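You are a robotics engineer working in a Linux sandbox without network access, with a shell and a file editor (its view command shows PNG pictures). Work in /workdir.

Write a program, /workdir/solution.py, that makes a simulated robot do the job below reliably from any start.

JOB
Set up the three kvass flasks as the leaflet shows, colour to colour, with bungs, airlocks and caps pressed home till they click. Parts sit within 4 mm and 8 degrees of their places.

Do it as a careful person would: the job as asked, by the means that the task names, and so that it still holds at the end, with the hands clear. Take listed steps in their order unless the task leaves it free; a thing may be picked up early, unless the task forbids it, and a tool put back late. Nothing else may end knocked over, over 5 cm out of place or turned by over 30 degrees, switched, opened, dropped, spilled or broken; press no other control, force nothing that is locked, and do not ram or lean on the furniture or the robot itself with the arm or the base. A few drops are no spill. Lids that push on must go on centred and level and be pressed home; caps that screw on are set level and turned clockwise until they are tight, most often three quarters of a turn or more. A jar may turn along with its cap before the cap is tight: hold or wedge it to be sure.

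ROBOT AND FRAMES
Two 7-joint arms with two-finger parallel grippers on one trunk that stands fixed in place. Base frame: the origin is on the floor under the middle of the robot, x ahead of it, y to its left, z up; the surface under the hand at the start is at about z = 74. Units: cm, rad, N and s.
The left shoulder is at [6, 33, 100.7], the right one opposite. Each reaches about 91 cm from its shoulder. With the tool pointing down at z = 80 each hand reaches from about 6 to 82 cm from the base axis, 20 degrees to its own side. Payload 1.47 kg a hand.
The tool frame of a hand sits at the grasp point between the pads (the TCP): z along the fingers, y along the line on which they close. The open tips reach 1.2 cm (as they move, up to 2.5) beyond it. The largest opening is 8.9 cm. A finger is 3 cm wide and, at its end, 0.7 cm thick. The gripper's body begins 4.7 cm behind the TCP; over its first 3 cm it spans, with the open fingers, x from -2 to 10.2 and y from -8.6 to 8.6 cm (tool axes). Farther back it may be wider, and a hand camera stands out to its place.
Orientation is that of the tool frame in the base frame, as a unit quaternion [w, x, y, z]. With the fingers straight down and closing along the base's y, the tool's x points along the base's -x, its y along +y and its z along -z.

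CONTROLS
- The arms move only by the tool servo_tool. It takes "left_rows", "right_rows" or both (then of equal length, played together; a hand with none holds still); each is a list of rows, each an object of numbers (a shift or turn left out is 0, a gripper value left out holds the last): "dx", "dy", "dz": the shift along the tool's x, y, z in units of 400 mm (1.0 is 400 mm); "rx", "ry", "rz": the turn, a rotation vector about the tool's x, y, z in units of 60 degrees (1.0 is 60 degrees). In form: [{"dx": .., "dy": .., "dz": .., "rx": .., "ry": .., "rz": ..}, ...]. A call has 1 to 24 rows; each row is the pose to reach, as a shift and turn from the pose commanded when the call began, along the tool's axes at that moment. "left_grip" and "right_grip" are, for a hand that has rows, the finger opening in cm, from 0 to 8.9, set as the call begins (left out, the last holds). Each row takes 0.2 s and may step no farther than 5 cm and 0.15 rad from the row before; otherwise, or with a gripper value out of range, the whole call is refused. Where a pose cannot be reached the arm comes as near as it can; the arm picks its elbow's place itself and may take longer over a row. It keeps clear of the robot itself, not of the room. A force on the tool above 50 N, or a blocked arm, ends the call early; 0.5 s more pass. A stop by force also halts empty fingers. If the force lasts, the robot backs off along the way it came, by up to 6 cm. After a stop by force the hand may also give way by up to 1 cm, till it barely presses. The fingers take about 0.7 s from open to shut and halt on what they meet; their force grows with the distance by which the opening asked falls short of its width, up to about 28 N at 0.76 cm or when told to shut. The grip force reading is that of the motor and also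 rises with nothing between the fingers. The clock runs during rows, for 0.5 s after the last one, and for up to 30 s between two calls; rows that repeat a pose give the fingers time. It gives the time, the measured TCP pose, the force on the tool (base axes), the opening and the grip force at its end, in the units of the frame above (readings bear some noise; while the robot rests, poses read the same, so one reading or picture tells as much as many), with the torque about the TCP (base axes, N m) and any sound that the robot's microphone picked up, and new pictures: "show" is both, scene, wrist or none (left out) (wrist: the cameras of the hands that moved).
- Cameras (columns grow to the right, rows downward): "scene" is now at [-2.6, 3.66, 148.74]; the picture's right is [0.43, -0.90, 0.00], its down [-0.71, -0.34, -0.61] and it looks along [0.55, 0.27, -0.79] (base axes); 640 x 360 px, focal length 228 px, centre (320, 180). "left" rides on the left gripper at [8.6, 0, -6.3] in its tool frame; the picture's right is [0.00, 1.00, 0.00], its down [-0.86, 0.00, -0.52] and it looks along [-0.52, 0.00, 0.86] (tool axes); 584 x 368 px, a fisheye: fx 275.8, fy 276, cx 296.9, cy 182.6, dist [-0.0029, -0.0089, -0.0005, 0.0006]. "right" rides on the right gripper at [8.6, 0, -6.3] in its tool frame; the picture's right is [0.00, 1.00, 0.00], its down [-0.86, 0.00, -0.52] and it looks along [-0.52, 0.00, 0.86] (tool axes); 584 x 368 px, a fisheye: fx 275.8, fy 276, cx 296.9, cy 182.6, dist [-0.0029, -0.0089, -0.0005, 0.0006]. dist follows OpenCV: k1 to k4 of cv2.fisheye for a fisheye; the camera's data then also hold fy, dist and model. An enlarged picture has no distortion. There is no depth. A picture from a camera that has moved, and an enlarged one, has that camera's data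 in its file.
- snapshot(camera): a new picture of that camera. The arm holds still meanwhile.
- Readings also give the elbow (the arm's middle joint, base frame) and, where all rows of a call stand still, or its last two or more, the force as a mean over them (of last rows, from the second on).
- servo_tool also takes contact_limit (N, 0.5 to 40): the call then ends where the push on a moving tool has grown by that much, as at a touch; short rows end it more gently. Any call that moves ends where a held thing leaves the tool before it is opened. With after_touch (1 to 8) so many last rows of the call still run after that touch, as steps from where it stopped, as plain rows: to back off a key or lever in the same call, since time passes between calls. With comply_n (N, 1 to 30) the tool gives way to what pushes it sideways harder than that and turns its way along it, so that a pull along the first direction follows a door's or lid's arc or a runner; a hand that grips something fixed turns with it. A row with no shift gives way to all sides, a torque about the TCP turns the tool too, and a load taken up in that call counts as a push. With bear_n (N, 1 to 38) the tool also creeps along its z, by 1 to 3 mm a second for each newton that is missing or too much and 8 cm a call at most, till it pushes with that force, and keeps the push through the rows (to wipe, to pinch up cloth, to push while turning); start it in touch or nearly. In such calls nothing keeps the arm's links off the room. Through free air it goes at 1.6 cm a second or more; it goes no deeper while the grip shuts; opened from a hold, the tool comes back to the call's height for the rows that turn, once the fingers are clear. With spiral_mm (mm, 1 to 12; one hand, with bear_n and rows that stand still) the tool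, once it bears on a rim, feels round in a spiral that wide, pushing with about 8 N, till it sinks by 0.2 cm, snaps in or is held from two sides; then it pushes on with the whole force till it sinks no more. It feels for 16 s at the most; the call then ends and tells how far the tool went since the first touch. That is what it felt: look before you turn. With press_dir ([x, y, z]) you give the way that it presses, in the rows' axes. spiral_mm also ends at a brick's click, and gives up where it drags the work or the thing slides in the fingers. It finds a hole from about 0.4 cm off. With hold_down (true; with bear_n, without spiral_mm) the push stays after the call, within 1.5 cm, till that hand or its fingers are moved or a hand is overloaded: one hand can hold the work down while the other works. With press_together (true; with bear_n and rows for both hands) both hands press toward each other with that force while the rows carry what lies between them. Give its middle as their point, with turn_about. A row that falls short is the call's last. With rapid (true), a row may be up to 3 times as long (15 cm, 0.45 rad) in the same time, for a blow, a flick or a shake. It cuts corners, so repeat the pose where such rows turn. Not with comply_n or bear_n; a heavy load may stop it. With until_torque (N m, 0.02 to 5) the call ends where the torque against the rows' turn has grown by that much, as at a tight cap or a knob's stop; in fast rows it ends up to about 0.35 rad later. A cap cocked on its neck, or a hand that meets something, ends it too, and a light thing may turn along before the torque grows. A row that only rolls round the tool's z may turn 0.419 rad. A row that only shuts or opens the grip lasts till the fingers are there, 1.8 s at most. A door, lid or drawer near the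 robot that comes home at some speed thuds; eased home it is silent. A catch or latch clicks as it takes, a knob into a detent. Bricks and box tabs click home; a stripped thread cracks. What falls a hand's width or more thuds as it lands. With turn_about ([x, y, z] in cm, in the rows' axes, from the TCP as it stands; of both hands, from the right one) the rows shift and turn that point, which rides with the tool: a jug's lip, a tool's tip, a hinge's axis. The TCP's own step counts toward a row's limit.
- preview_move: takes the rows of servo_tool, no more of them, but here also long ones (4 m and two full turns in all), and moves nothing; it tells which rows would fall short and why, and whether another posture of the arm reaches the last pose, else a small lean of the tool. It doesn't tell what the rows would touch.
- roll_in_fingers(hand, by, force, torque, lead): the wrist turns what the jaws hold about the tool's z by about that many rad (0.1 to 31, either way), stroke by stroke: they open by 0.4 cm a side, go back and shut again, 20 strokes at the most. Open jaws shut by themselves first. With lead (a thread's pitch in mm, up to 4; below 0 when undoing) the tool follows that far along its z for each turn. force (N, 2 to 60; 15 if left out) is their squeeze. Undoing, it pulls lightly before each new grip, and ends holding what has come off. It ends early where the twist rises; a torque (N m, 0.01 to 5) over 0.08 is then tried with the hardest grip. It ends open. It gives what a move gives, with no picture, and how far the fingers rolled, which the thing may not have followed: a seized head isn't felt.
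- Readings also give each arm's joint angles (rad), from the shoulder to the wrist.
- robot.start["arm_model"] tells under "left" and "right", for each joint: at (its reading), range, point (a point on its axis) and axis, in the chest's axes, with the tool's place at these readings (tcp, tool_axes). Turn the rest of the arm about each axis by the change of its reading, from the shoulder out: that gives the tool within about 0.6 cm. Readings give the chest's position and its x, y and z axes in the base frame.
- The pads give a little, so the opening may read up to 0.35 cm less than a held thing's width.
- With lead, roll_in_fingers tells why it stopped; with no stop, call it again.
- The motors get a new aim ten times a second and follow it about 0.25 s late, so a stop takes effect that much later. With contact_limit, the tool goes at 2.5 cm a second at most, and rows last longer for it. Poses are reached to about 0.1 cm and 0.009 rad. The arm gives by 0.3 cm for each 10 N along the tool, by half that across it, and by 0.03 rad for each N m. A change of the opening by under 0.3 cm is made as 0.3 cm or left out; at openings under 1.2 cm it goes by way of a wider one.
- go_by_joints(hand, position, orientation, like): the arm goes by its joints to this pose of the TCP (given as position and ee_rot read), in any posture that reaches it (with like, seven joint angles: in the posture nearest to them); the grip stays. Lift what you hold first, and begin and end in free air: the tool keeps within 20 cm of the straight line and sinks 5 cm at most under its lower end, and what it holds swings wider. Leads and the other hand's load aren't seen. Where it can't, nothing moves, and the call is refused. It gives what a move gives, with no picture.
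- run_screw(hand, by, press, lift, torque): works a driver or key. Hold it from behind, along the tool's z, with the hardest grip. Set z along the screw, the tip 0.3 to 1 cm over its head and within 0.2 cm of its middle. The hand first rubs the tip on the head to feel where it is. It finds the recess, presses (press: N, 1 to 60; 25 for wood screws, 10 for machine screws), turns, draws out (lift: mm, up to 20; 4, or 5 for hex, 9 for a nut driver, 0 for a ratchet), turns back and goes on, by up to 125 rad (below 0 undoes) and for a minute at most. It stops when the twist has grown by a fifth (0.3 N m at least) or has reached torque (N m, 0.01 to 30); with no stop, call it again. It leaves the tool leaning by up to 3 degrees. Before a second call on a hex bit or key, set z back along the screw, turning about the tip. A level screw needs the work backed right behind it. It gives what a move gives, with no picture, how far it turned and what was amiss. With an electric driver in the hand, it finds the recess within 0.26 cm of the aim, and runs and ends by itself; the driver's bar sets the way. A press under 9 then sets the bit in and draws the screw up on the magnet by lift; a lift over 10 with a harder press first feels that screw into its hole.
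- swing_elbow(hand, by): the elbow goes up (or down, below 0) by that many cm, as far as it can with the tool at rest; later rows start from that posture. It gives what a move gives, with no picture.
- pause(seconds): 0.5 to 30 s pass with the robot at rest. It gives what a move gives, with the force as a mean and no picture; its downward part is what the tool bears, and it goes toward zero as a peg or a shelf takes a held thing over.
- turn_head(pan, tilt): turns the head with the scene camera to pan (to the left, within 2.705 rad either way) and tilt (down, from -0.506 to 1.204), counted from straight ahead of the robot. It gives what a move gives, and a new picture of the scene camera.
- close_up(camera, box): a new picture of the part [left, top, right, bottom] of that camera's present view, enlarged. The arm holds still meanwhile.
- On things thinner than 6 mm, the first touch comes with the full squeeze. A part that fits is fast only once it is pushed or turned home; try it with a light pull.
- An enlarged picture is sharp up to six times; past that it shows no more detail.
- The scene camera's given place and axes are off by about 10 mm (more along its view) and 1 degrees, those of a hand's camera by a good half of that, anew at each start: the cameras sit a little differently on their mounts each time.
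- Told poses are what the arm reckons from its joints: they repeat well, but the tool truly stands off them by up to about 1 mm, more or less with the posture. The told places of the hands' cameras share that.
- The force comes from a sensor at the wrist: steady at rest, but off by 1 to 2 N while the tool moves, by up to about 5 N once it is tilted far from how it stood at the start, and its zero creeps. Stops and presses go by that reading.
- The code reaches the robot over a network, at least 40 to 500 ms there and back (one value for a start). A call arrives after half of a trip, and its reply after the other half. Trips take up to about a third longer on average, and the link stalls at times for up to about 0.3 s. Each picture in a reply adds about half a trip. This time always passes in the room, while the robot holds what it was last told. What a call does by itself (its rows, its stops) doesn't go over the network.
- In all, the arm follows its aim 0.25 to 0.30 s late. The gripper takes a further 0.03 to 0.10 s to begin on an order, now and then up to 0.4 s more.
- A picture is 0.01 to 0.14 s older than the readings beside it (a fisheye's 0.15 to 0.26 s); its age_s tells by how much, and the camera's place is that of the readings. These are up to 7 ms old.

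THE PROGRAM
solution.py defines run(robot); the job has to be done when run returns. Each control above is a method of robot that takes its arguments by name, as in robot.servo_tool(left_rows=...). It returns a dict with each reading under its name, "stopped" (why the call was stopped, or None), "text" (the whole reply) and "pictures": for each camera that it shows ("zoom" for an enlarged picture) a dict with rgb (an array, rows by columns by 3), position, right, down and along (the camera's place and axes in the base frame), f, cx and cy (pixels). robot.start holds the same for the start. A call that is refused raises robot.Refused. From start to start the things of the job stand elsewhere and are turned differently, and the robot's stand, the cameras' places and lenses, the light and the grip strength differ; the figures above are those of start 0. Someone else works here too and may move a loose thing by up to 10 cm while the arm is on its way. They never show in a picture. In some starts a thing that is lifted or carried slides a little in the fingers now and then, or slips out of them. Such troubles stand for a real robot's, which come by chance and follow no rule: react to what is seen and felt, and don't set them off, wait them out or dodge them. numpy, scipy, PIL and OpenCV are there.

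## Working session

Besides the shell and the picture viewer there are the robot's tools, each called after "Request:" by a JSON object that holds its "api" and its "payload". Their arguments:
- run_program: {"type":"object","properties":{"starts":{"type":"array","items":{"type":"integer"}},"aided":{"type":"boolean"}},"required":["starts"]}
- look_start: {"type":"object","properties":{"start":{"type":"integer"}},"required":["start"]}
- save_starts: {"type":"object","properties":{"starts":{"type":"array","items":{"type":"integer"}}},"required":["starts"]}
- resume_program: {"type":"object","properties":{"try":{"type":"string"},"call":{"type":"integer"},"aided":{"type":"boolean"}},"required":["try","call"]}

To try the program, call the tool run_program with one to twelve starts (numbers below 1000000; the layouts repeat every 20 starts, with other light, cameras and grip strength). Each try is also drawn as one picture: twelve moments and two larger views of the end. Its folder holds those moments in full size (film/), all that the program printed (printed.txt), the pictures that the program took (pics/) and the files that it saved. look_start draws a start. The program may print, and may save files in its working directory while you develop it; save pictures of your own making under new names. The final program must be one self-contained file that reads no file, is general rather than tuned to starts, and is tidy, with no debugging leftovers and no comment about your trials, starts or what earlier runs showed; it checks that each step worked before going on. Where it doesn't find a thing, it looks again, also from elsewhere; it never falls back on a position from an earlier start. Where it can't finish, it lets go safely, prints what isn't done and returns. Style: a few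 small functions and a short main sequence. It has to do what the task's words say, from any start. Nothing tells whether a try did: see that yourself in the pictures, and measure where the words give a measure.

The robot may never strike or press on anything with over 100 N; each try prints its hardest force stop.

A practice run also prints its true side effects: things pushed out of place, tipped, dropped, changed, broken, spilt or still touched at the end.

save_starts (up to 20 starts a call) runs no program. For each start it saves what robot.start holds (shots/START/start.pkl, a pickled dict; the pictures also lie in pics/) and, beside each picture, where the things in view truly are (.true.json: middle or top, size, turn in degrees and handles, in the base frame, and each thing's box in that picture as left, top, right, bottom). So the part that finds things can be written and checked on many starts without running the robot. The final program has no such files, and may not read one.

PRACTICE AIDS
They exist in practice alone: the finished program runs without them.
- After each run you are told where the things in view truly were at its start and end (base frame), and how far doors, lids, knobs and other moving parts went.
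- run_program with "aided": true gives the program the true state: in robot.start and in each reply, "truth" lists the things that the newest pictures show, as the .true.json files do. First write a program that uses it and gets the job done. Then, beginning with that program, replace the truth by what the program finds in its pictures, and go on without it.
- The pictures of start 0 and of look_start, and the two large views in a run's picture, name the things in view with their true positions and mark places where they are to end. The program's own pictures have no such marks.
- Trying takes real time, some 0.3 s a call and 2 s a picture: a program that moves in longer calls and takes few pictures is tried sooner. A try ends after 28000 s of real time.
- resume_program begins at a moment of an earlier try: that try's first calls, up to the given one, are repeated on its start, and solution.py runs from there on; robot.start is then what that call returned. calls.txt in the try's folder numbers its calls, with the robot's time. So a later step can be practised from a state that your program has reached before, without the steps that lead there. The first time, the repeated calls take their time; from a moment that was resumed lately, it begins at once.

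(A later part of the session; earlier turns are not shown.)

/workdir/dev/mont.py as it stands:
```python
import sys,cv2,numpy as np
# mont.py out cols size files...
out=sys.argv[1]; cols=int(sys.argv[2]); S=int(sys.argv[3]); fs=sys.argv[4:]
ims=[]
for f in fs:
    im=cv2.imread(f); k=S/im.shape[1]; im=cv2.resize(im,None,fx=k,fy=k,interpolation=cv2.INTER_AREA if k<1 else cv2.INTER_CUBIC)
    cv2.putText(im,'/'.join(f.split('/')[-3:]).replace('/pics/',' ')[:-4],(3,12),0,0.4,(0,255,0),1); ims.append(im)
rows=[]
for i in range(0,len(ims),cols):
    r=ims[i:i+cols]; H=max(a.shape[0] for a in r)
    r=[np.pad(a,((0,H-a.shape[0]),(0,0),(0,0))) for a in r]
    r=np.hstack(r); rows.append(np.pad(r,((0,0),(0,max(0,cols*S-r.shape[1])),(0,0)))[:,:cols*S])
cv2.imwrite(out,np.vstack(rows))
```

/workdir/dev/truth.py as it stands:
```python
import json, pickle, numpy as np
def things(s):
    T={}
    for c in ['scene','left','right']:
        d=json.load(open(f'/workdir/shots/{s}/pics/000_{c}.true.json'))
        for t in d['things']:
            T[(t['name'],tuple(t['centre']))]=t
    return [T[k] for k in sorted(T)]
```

View /workdir/dev/m.png

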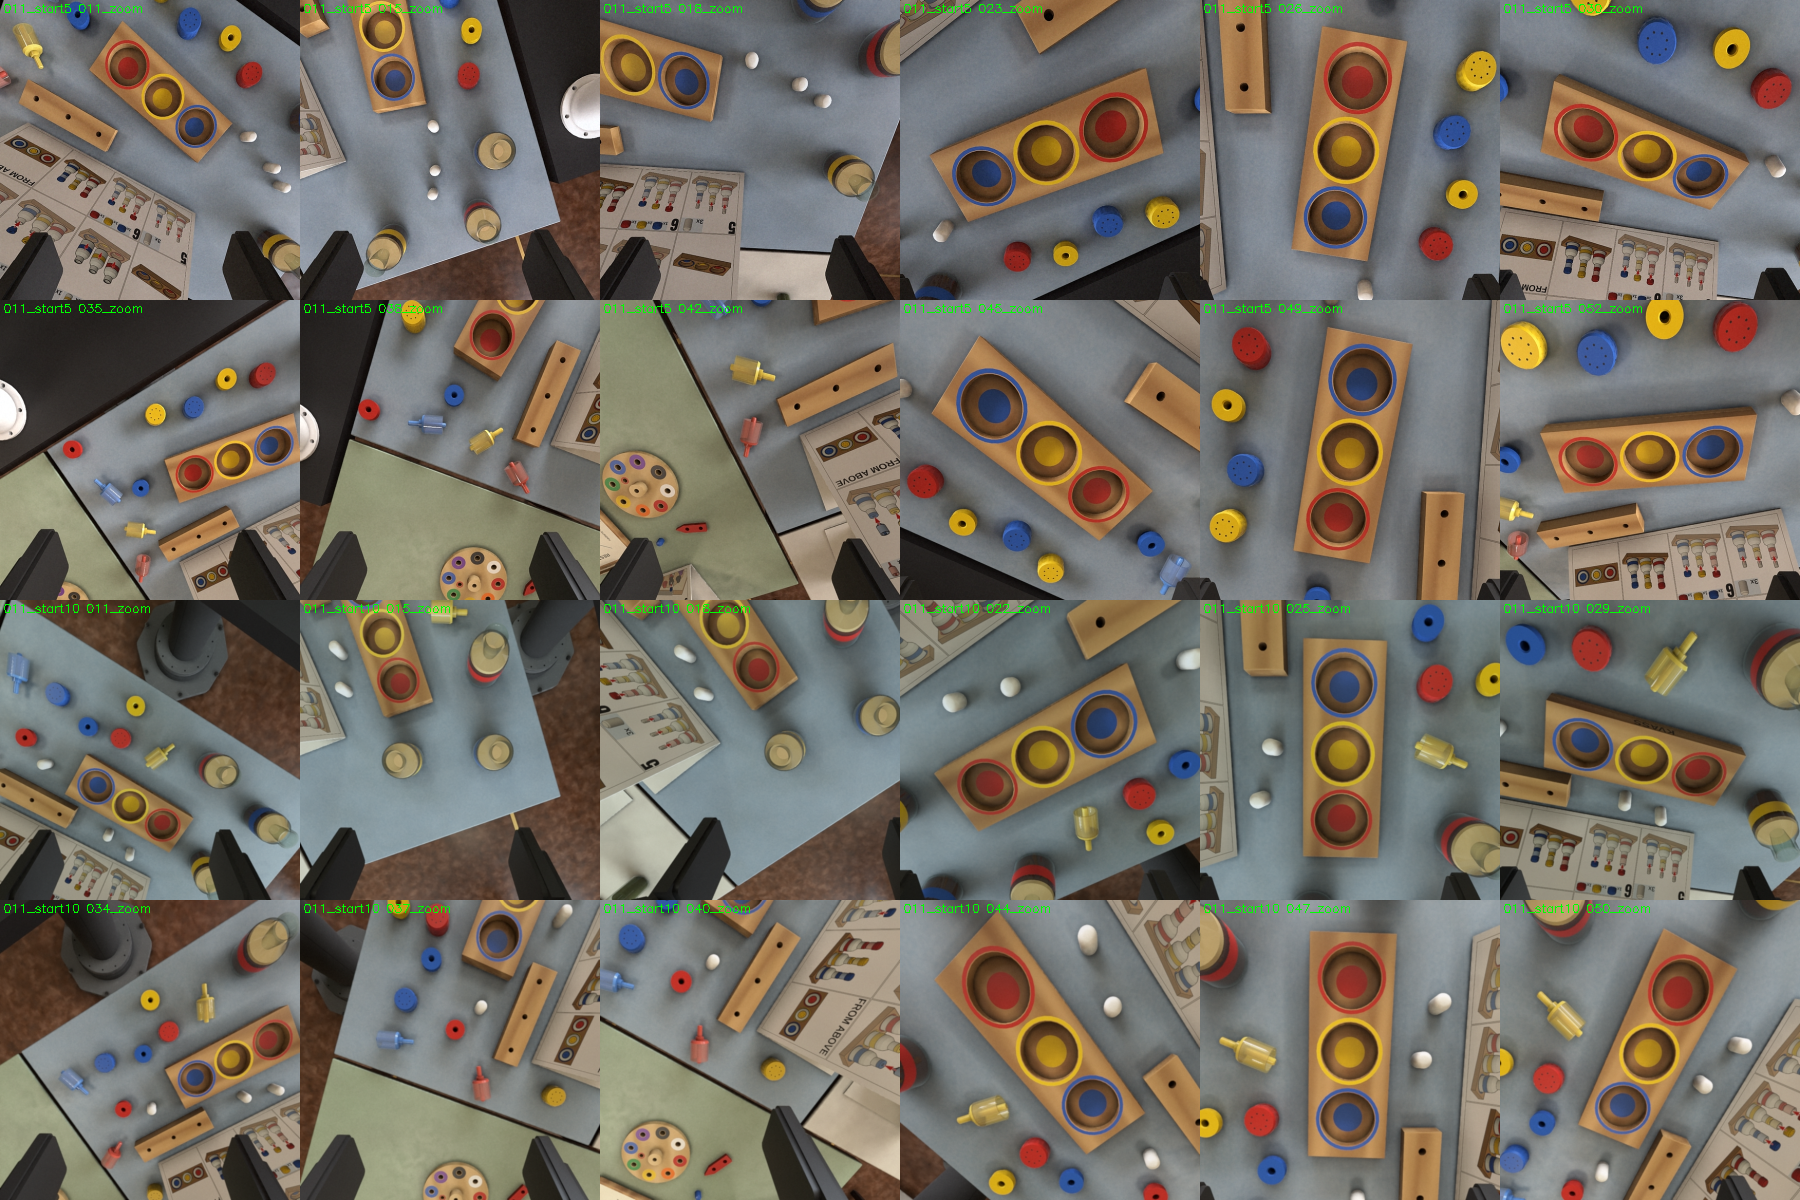

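```bash
cd /workdir && cat > dev/data.py <<'E'
import sys,pickle,glob,numpy as np,cv2
sys.path.insert(0,'/workdir/dev')
from truth import things as true_things
from scipy.spatial.transform import Rotation
def q2R(q): return Rotation.from_quat([q[1],q[2],q[3],q[0]]).as_matrix()
def old(s):
    d=pickle.load(open(f'/workdir/runs/010_start{s}/rec.pkl','rb')); out=[]
    for r in d['rec']:
        if r['h']=='scene': continue
        h=r['h']; out.append(dict(hand=h,pic=r['pic'],p=np.array(r['st'][h+'_position']),R=q2R(r['st'][h+'_ee_rot']),gap=8.9,tag=r['tag']))
    return out,true_things(s)
def new(path):
    d=pickle.load(open(path+'/rec.pkl','rb')); return d['rec'],d['truth']
E
cat > dev/col.py <<'E'
from data import *
CP=np.array([8.6,0,-6.3]); CA=np.array([[0,1,0],[-.8549,0,-.5187],[-.5187,0,.8549]]).T
def proj(r,P):
    v=((np.atleast_2d(P)-r['p'])@r['R']-CP)@CA; p=r['pic']
    return v[:,:2]/v[:,2:]*p['f']+[p['cx'],p['cy']],v[:,2]
sets=[old(s) for s in range(10) if s!=5]+[new('/workdir/runs/011_start5'),new('/workdir/runs/011_start10')]
W=900; img=np.full((W,2*W,3),255,np.uint8)
cols={'red':(0,0,255),'yellow':(0,200,200),'blue':(255,0,0)}
for k,(rec,T) in enumerate(sets):
    S=np.array([t for t in T if t['name']=='flask stand'][0]['centre']); tab={}
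    for r in rec:
        if r['pic']['f']<300: continue
        im=cv2.GaussianBlur(r['pic']['rgb'].astype(np.float32),(0,0),1); L=np.log(im+4)
        g=np.mgrid[-14:14:1.,-22:22:1.].reshape(2,-1).T; g=g[(abs(g[:,0])>7)|(abs(g[:,1])>16)]
        uv,z=proj(r,np.c_[g+S[:2],np.full(len(g),74)]); ok=((uv>0)&(uv<583)).all(1)
        if ok.sum()<200: continue
        px=L[uv[ok,1].astype(int),uv[ok,0].astype(int)]; ch=px-px[:,1:2]; ref=np.median(ch,0)+np.median(px[:,1])
        tab.setdefault(r['hand'],[]).append(np.round(np.r_[np.median(ch,0)[[0,2]],np.exp(ref[1])],2).tolist())
        def plot(px,c):
            d=px-ref; a=d[:,0]-d[:,1]; b=d[:,2]-d[:,1]
            for x,y,l in zip(a,b,d.mean(1)):
                cv2.circle(img,(int(300+x*300),int(300-y*300)),1,c,-1)
                cv2.circle(img,(int(W+300+(x-y)*400),int(300-l*300)),1,c,-1)
        plot(px[::12],(160,160,160))
        for t in T:
            n=t['name']; C=np.array(t['centre']); rr=np.random.randn(12,3)*.45
            c=cols.get(n.split()[0],(0,0,0))
            if 'bung' in n or 'cap' in n: P=C+[0,0,1.2]+1.4*np.c_[np.cos(np.arange(8)),np.sin(np.arange(8)),np.zeros(8)]
            elif 'airlock' in n: P=C+rr*.5; c=tuple(min(255,v+120) for v in c)
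            elif 'bell' in n: P=C+rr*[.5,.5,1.5]
            elif 'kvass' in n: P=C+[0,0,1.4]+2.6*np.c_[np.cos(np.arange(8)),np.sin(np.arange(8)),np.zeros(8)]; c=(200,0,200)
            else: P=C+[0,0,1.5]+np.array([[4,4.4,0],[-4,4.4,0],[4,-4.4,0],[-4,-4.4,0]]); c=(0,120,0)
            uv,z=proj(r,P); ok=((uv>0)&(uv<583)).all(1)&(z>0)
            plot(L[uv[ok,1].astype(int),uv[ok,0].astype(int)],c)
    print(k,{h:(v[0],v[-1]) for h,v in tab.items()})
for x in range(0,2*W,150): cv2.line(img,(x,0),(x,W),(220,220,220),1)
for y in range(0,W,150): cv2.line(img,(0,y),(2*W,y),(220,220,220),1)
cv2.imwrite('/workdir/dev/m.png',img)
E
cd dev && python3 col.py
```

```text
0 {'left': ([-0.07000000029802322, 0.07999999821186066, 160.55999755859375], [-0.07000000029802322, 0.07000000029802322, 156.94000244140625]), 'right': ([-0.07999999821186066, 0.07999999821186066, 133.77999877929688], [-0.07999999821186066, 0.09000000357627869, 142.66000366210938])}
1 {'left': ([-0.019999999552965164, -0.019999999552965164, 114.08999633789062], [-0.019999999552965164, -0.019999999552965164, 115.05999755859375]), 'right': ([-0.009999999776482582, -0.07000000029802322, 131.6999969482422], [-0.009999999776482582, -0.07000000029802322, 125.8499984741211])}
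2 {'left': ([-0.03999999910593033, 0.07999999821186066, 121.69999694824219], [-0.03999999910593033, 0.07999999821186066, 133.2100067138672]), 'right': ([-0.05999999865889549, 0.07000000029802322, 134.4199981689453], [-0.05999999865889549, 0.07000000029802322, 126.12000274658203])}
3 {'left': ([0.029999999329447746, -0.03999999910593033, 137.35000610351562], [0.029999999329447746, -0.03999999910593033, 164.8300018310547]), 'right': ([-0.019999999552965164, -0.009999999776482582, 145.6699981689453], [-0.019999999552965164, -0.009999999776482582, 147.57000732421875])}
4 {'left': ([-0.07999999821186066, 0.05999999865889549, 139.82000732421875], [-0.07999999821186066, 0.05000000074505806, 127.12000274658203]), 'right': ([-0.03999999910593033, 0.029999999329447746, 145.7899932861328], [-0.03999999910593033, 0.029999999329447746, 140.61000061035156])}
5 {'left': ([-0.07000000029802322, 0.05999999865889549, 94.75], [-0.05999999865889549, 0.05999999865889549, 96.05999755859375]), 'right': ([-0.09000000357627869, 0.07999999821186066, 126.31999969482422], [-0.09000000357627869, 0.07999999821186066, 122.94999694824219])}
6 {'left': ([-0.10000000149011612, 0.029999999329447746, 135.0399932861328], [-0.09000000357627869, 0.029999999329447746, 134.17999267578125]), 'right': ([-0.05999999865889549, 0.029999999329447746, 134.0500030517578], [-0.05999999865889549, 0.029999999329447746, 132.0800018310547])}
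7 {'left': ([-0.019999999552965164, 0.03999999910593033, 125.08999633789062], [-0.019999999552965164, 0.03999999910593033, 101.7699966430664]), 'right': ([-0.009999999776482582, 0.03999999910593033, 104.83999633789062], [-0.009999999776482582, 0.03999999910593033, 101.44999694824219])}
8 {'left': ([-0.009999999776482582, -0.05999999865889549, 136.38999938964844], [-0.009999999776482582, -0.05999999865889549, 127.08999633789062]), 'right': ([-0.029999999329447746, -0.03999999910593033, 132.52000427246094], [-0.029999999329447746, -0.029999999329447746, 125.02999877929688])}
9 {'left': ([-0.03999999910593033, 0.05000000074505806, 120.11000061035156], [-0.03999999910593033, 0.05000000074505806, 125.22000122070312]), 'right': ([-0.029999999329447746, 0.019999999552965164, 129.05999755859375], [-0.019999999552965164, 0.019999999552965164, 129.7100067138672])}
10 {'left': ([-0.10000000149011612, 0.009999999776482582, 121.75], [-0.10000000149011612, 0.0, 115.7699966430664]), 'right': ([-0.029999999329447746, -0.0, 122.83000183105469], [-0.029999999329447746, -0.0, 131.8699951171875])}
```

View /workdir/dev/m.png

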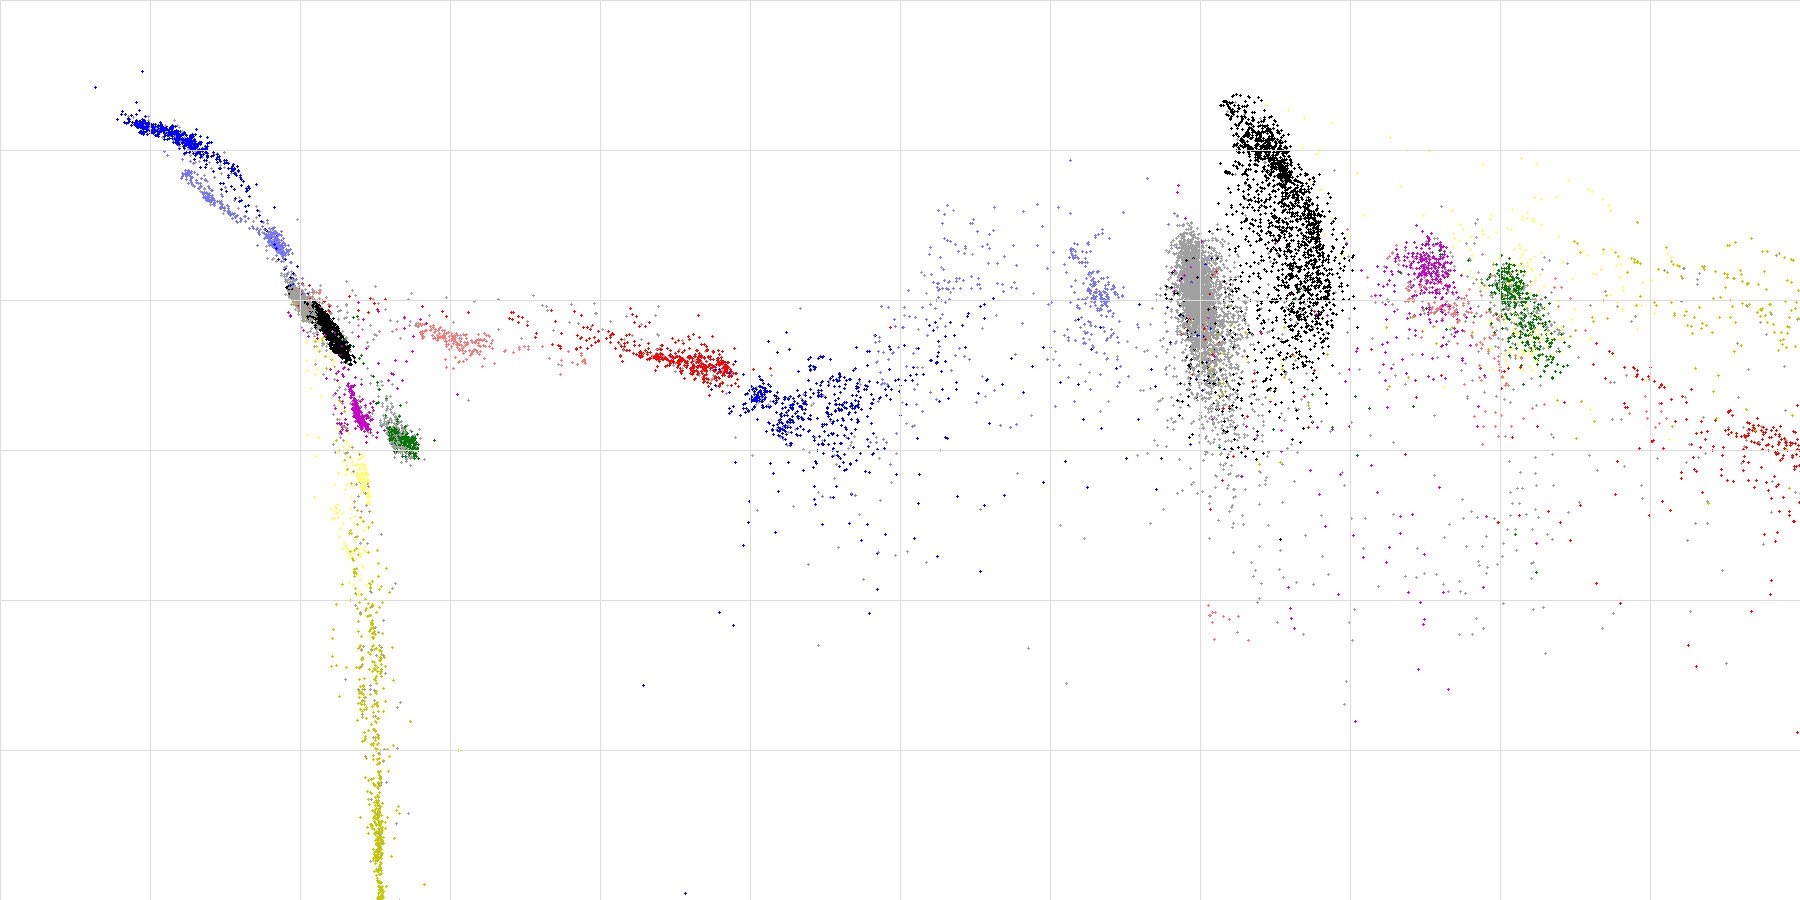

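```bash
cd /workdir && cat > dev/flask.py <<'E'
from data import *
CP=np.array([8.6,0,-6.3]); CA=np.array([[0,1,0],[-.8549,0,-.5187],[-.5187,0,.8549]]).T
rec=pickle.load(open('/workdir/runs/009_start0/rec.pkl','rb'))
mount=None
out=[]
for r in rec:
    h=r['h']; print(r['tag'],[ (t['name'],t['centre']) for t in r['truth'] if 'yellow kvass' in t['name']])
for f in ['006','007']:
    for r in pickle.load(open(f'/workdir/runs/{f}_start0/rec.pkl','rb')): print(f,r.get('tag'),r['h'],r['pic']['f'])
E
cd dev; python3 flask.py; python3 cal2.py ../runs/005_start0/rec.pkl | grep -A1 '^\[ *35' | head; ls ../runs/004_start0/pics | grep zoom.png; cd ..; python3 dev/mont.py dev/m.png 6 300 runs/004_start0/pics/*_zoom.png runs/006_start0/pics/*_zoom.png
```

```text
bung over flask [('yellow kvass flask', [45.1, 10.4, 81.2])]
bung in flask [('yellow kvass flask', [45.2, 10.4, 81.2])]
airlock over bung [('yellow kvass flask', [45.2, 10.4, 81.2])]
airlock in bung [('yellow kvass flask', [45.2, 10.4, 81.2])]
airlock in bung [('yellow kvass flask', [45.2, 10.4, 81.2])]
bell over [('yellow kvass flask', [45.2, 10.4, 81.2])]
bell in [('yellow kvass flask', [45.2, 10.4, 81.2])]
cap over [('yellow kvass flask', [45.2, 10.4, 81.2])]
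cap on [('yellow kvass flask', [45.2, 10.4, 81.2])]
006 gripA8.9 left 402.1
006 gripB8.9 left 402.1
006 gripA6 left 402.1
006 gripB6 left 402.1
006 gripA4 left 402.1
006 gripB4 left 398.8
006 gripA2 left 402.1
006 gripB2 left 402.1
006 gripA0 left 402.1
006 gripB0 left 402.1
006 tip left 1197.3
006 tip left 1197.3
006 bodyA left 231.1
006 bodyB left 231.1
006 red bung left 1203.2
006 red bung in hand right 628.8
006 red bung below left 1145.6
006 red dust cap left 1203.2
006 red dust cap in hand right 630.8
006 red dust cap below left 1145.6
006 float bell left 1203.2
006 float bell in hand right 618.3
006 float bell below left 1145.6
006 yellow airlock left 1203.2
006 yellow airlock in hand right 620.6
006 yellow airlock left 1063.6
007 gripA8.9 left 762.0
007 gripA5 left 762.0
007 gripA2 left 762.0
007 gripA0 left 762.0
007 gripB8.9 left 479.0
007 bodyB left 220.0
007 bodyA left 219.1
007 red bung left 1397.5
007 red bung in hand right 620.6
007 red bung below left 1339.2
007 red dust cap left 1397.5
007 red dust cap in hand right 617.4
007 red dust cap below left 1339.2
007 float bell left 1397.5
007 float bell in hand right 620.6
007 float bell below left 1339.2
007 yellow airlock left 1410.4
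007 yellow airlock in hand right 620.6
007 yellow airlock left 1106.1
007 yellow kvass flask left 731.9
007 yellow kvass flask in hand right 621.8
007 yellow kvass flask left 1618.1
002_zoom.png
004_zoom.png
007_zoom.png
009_zoom.png
012_zoom.png
013_zoom.png
017_zoom.png
018_zoom.png
020_zoom.png
021_zoom.png
```

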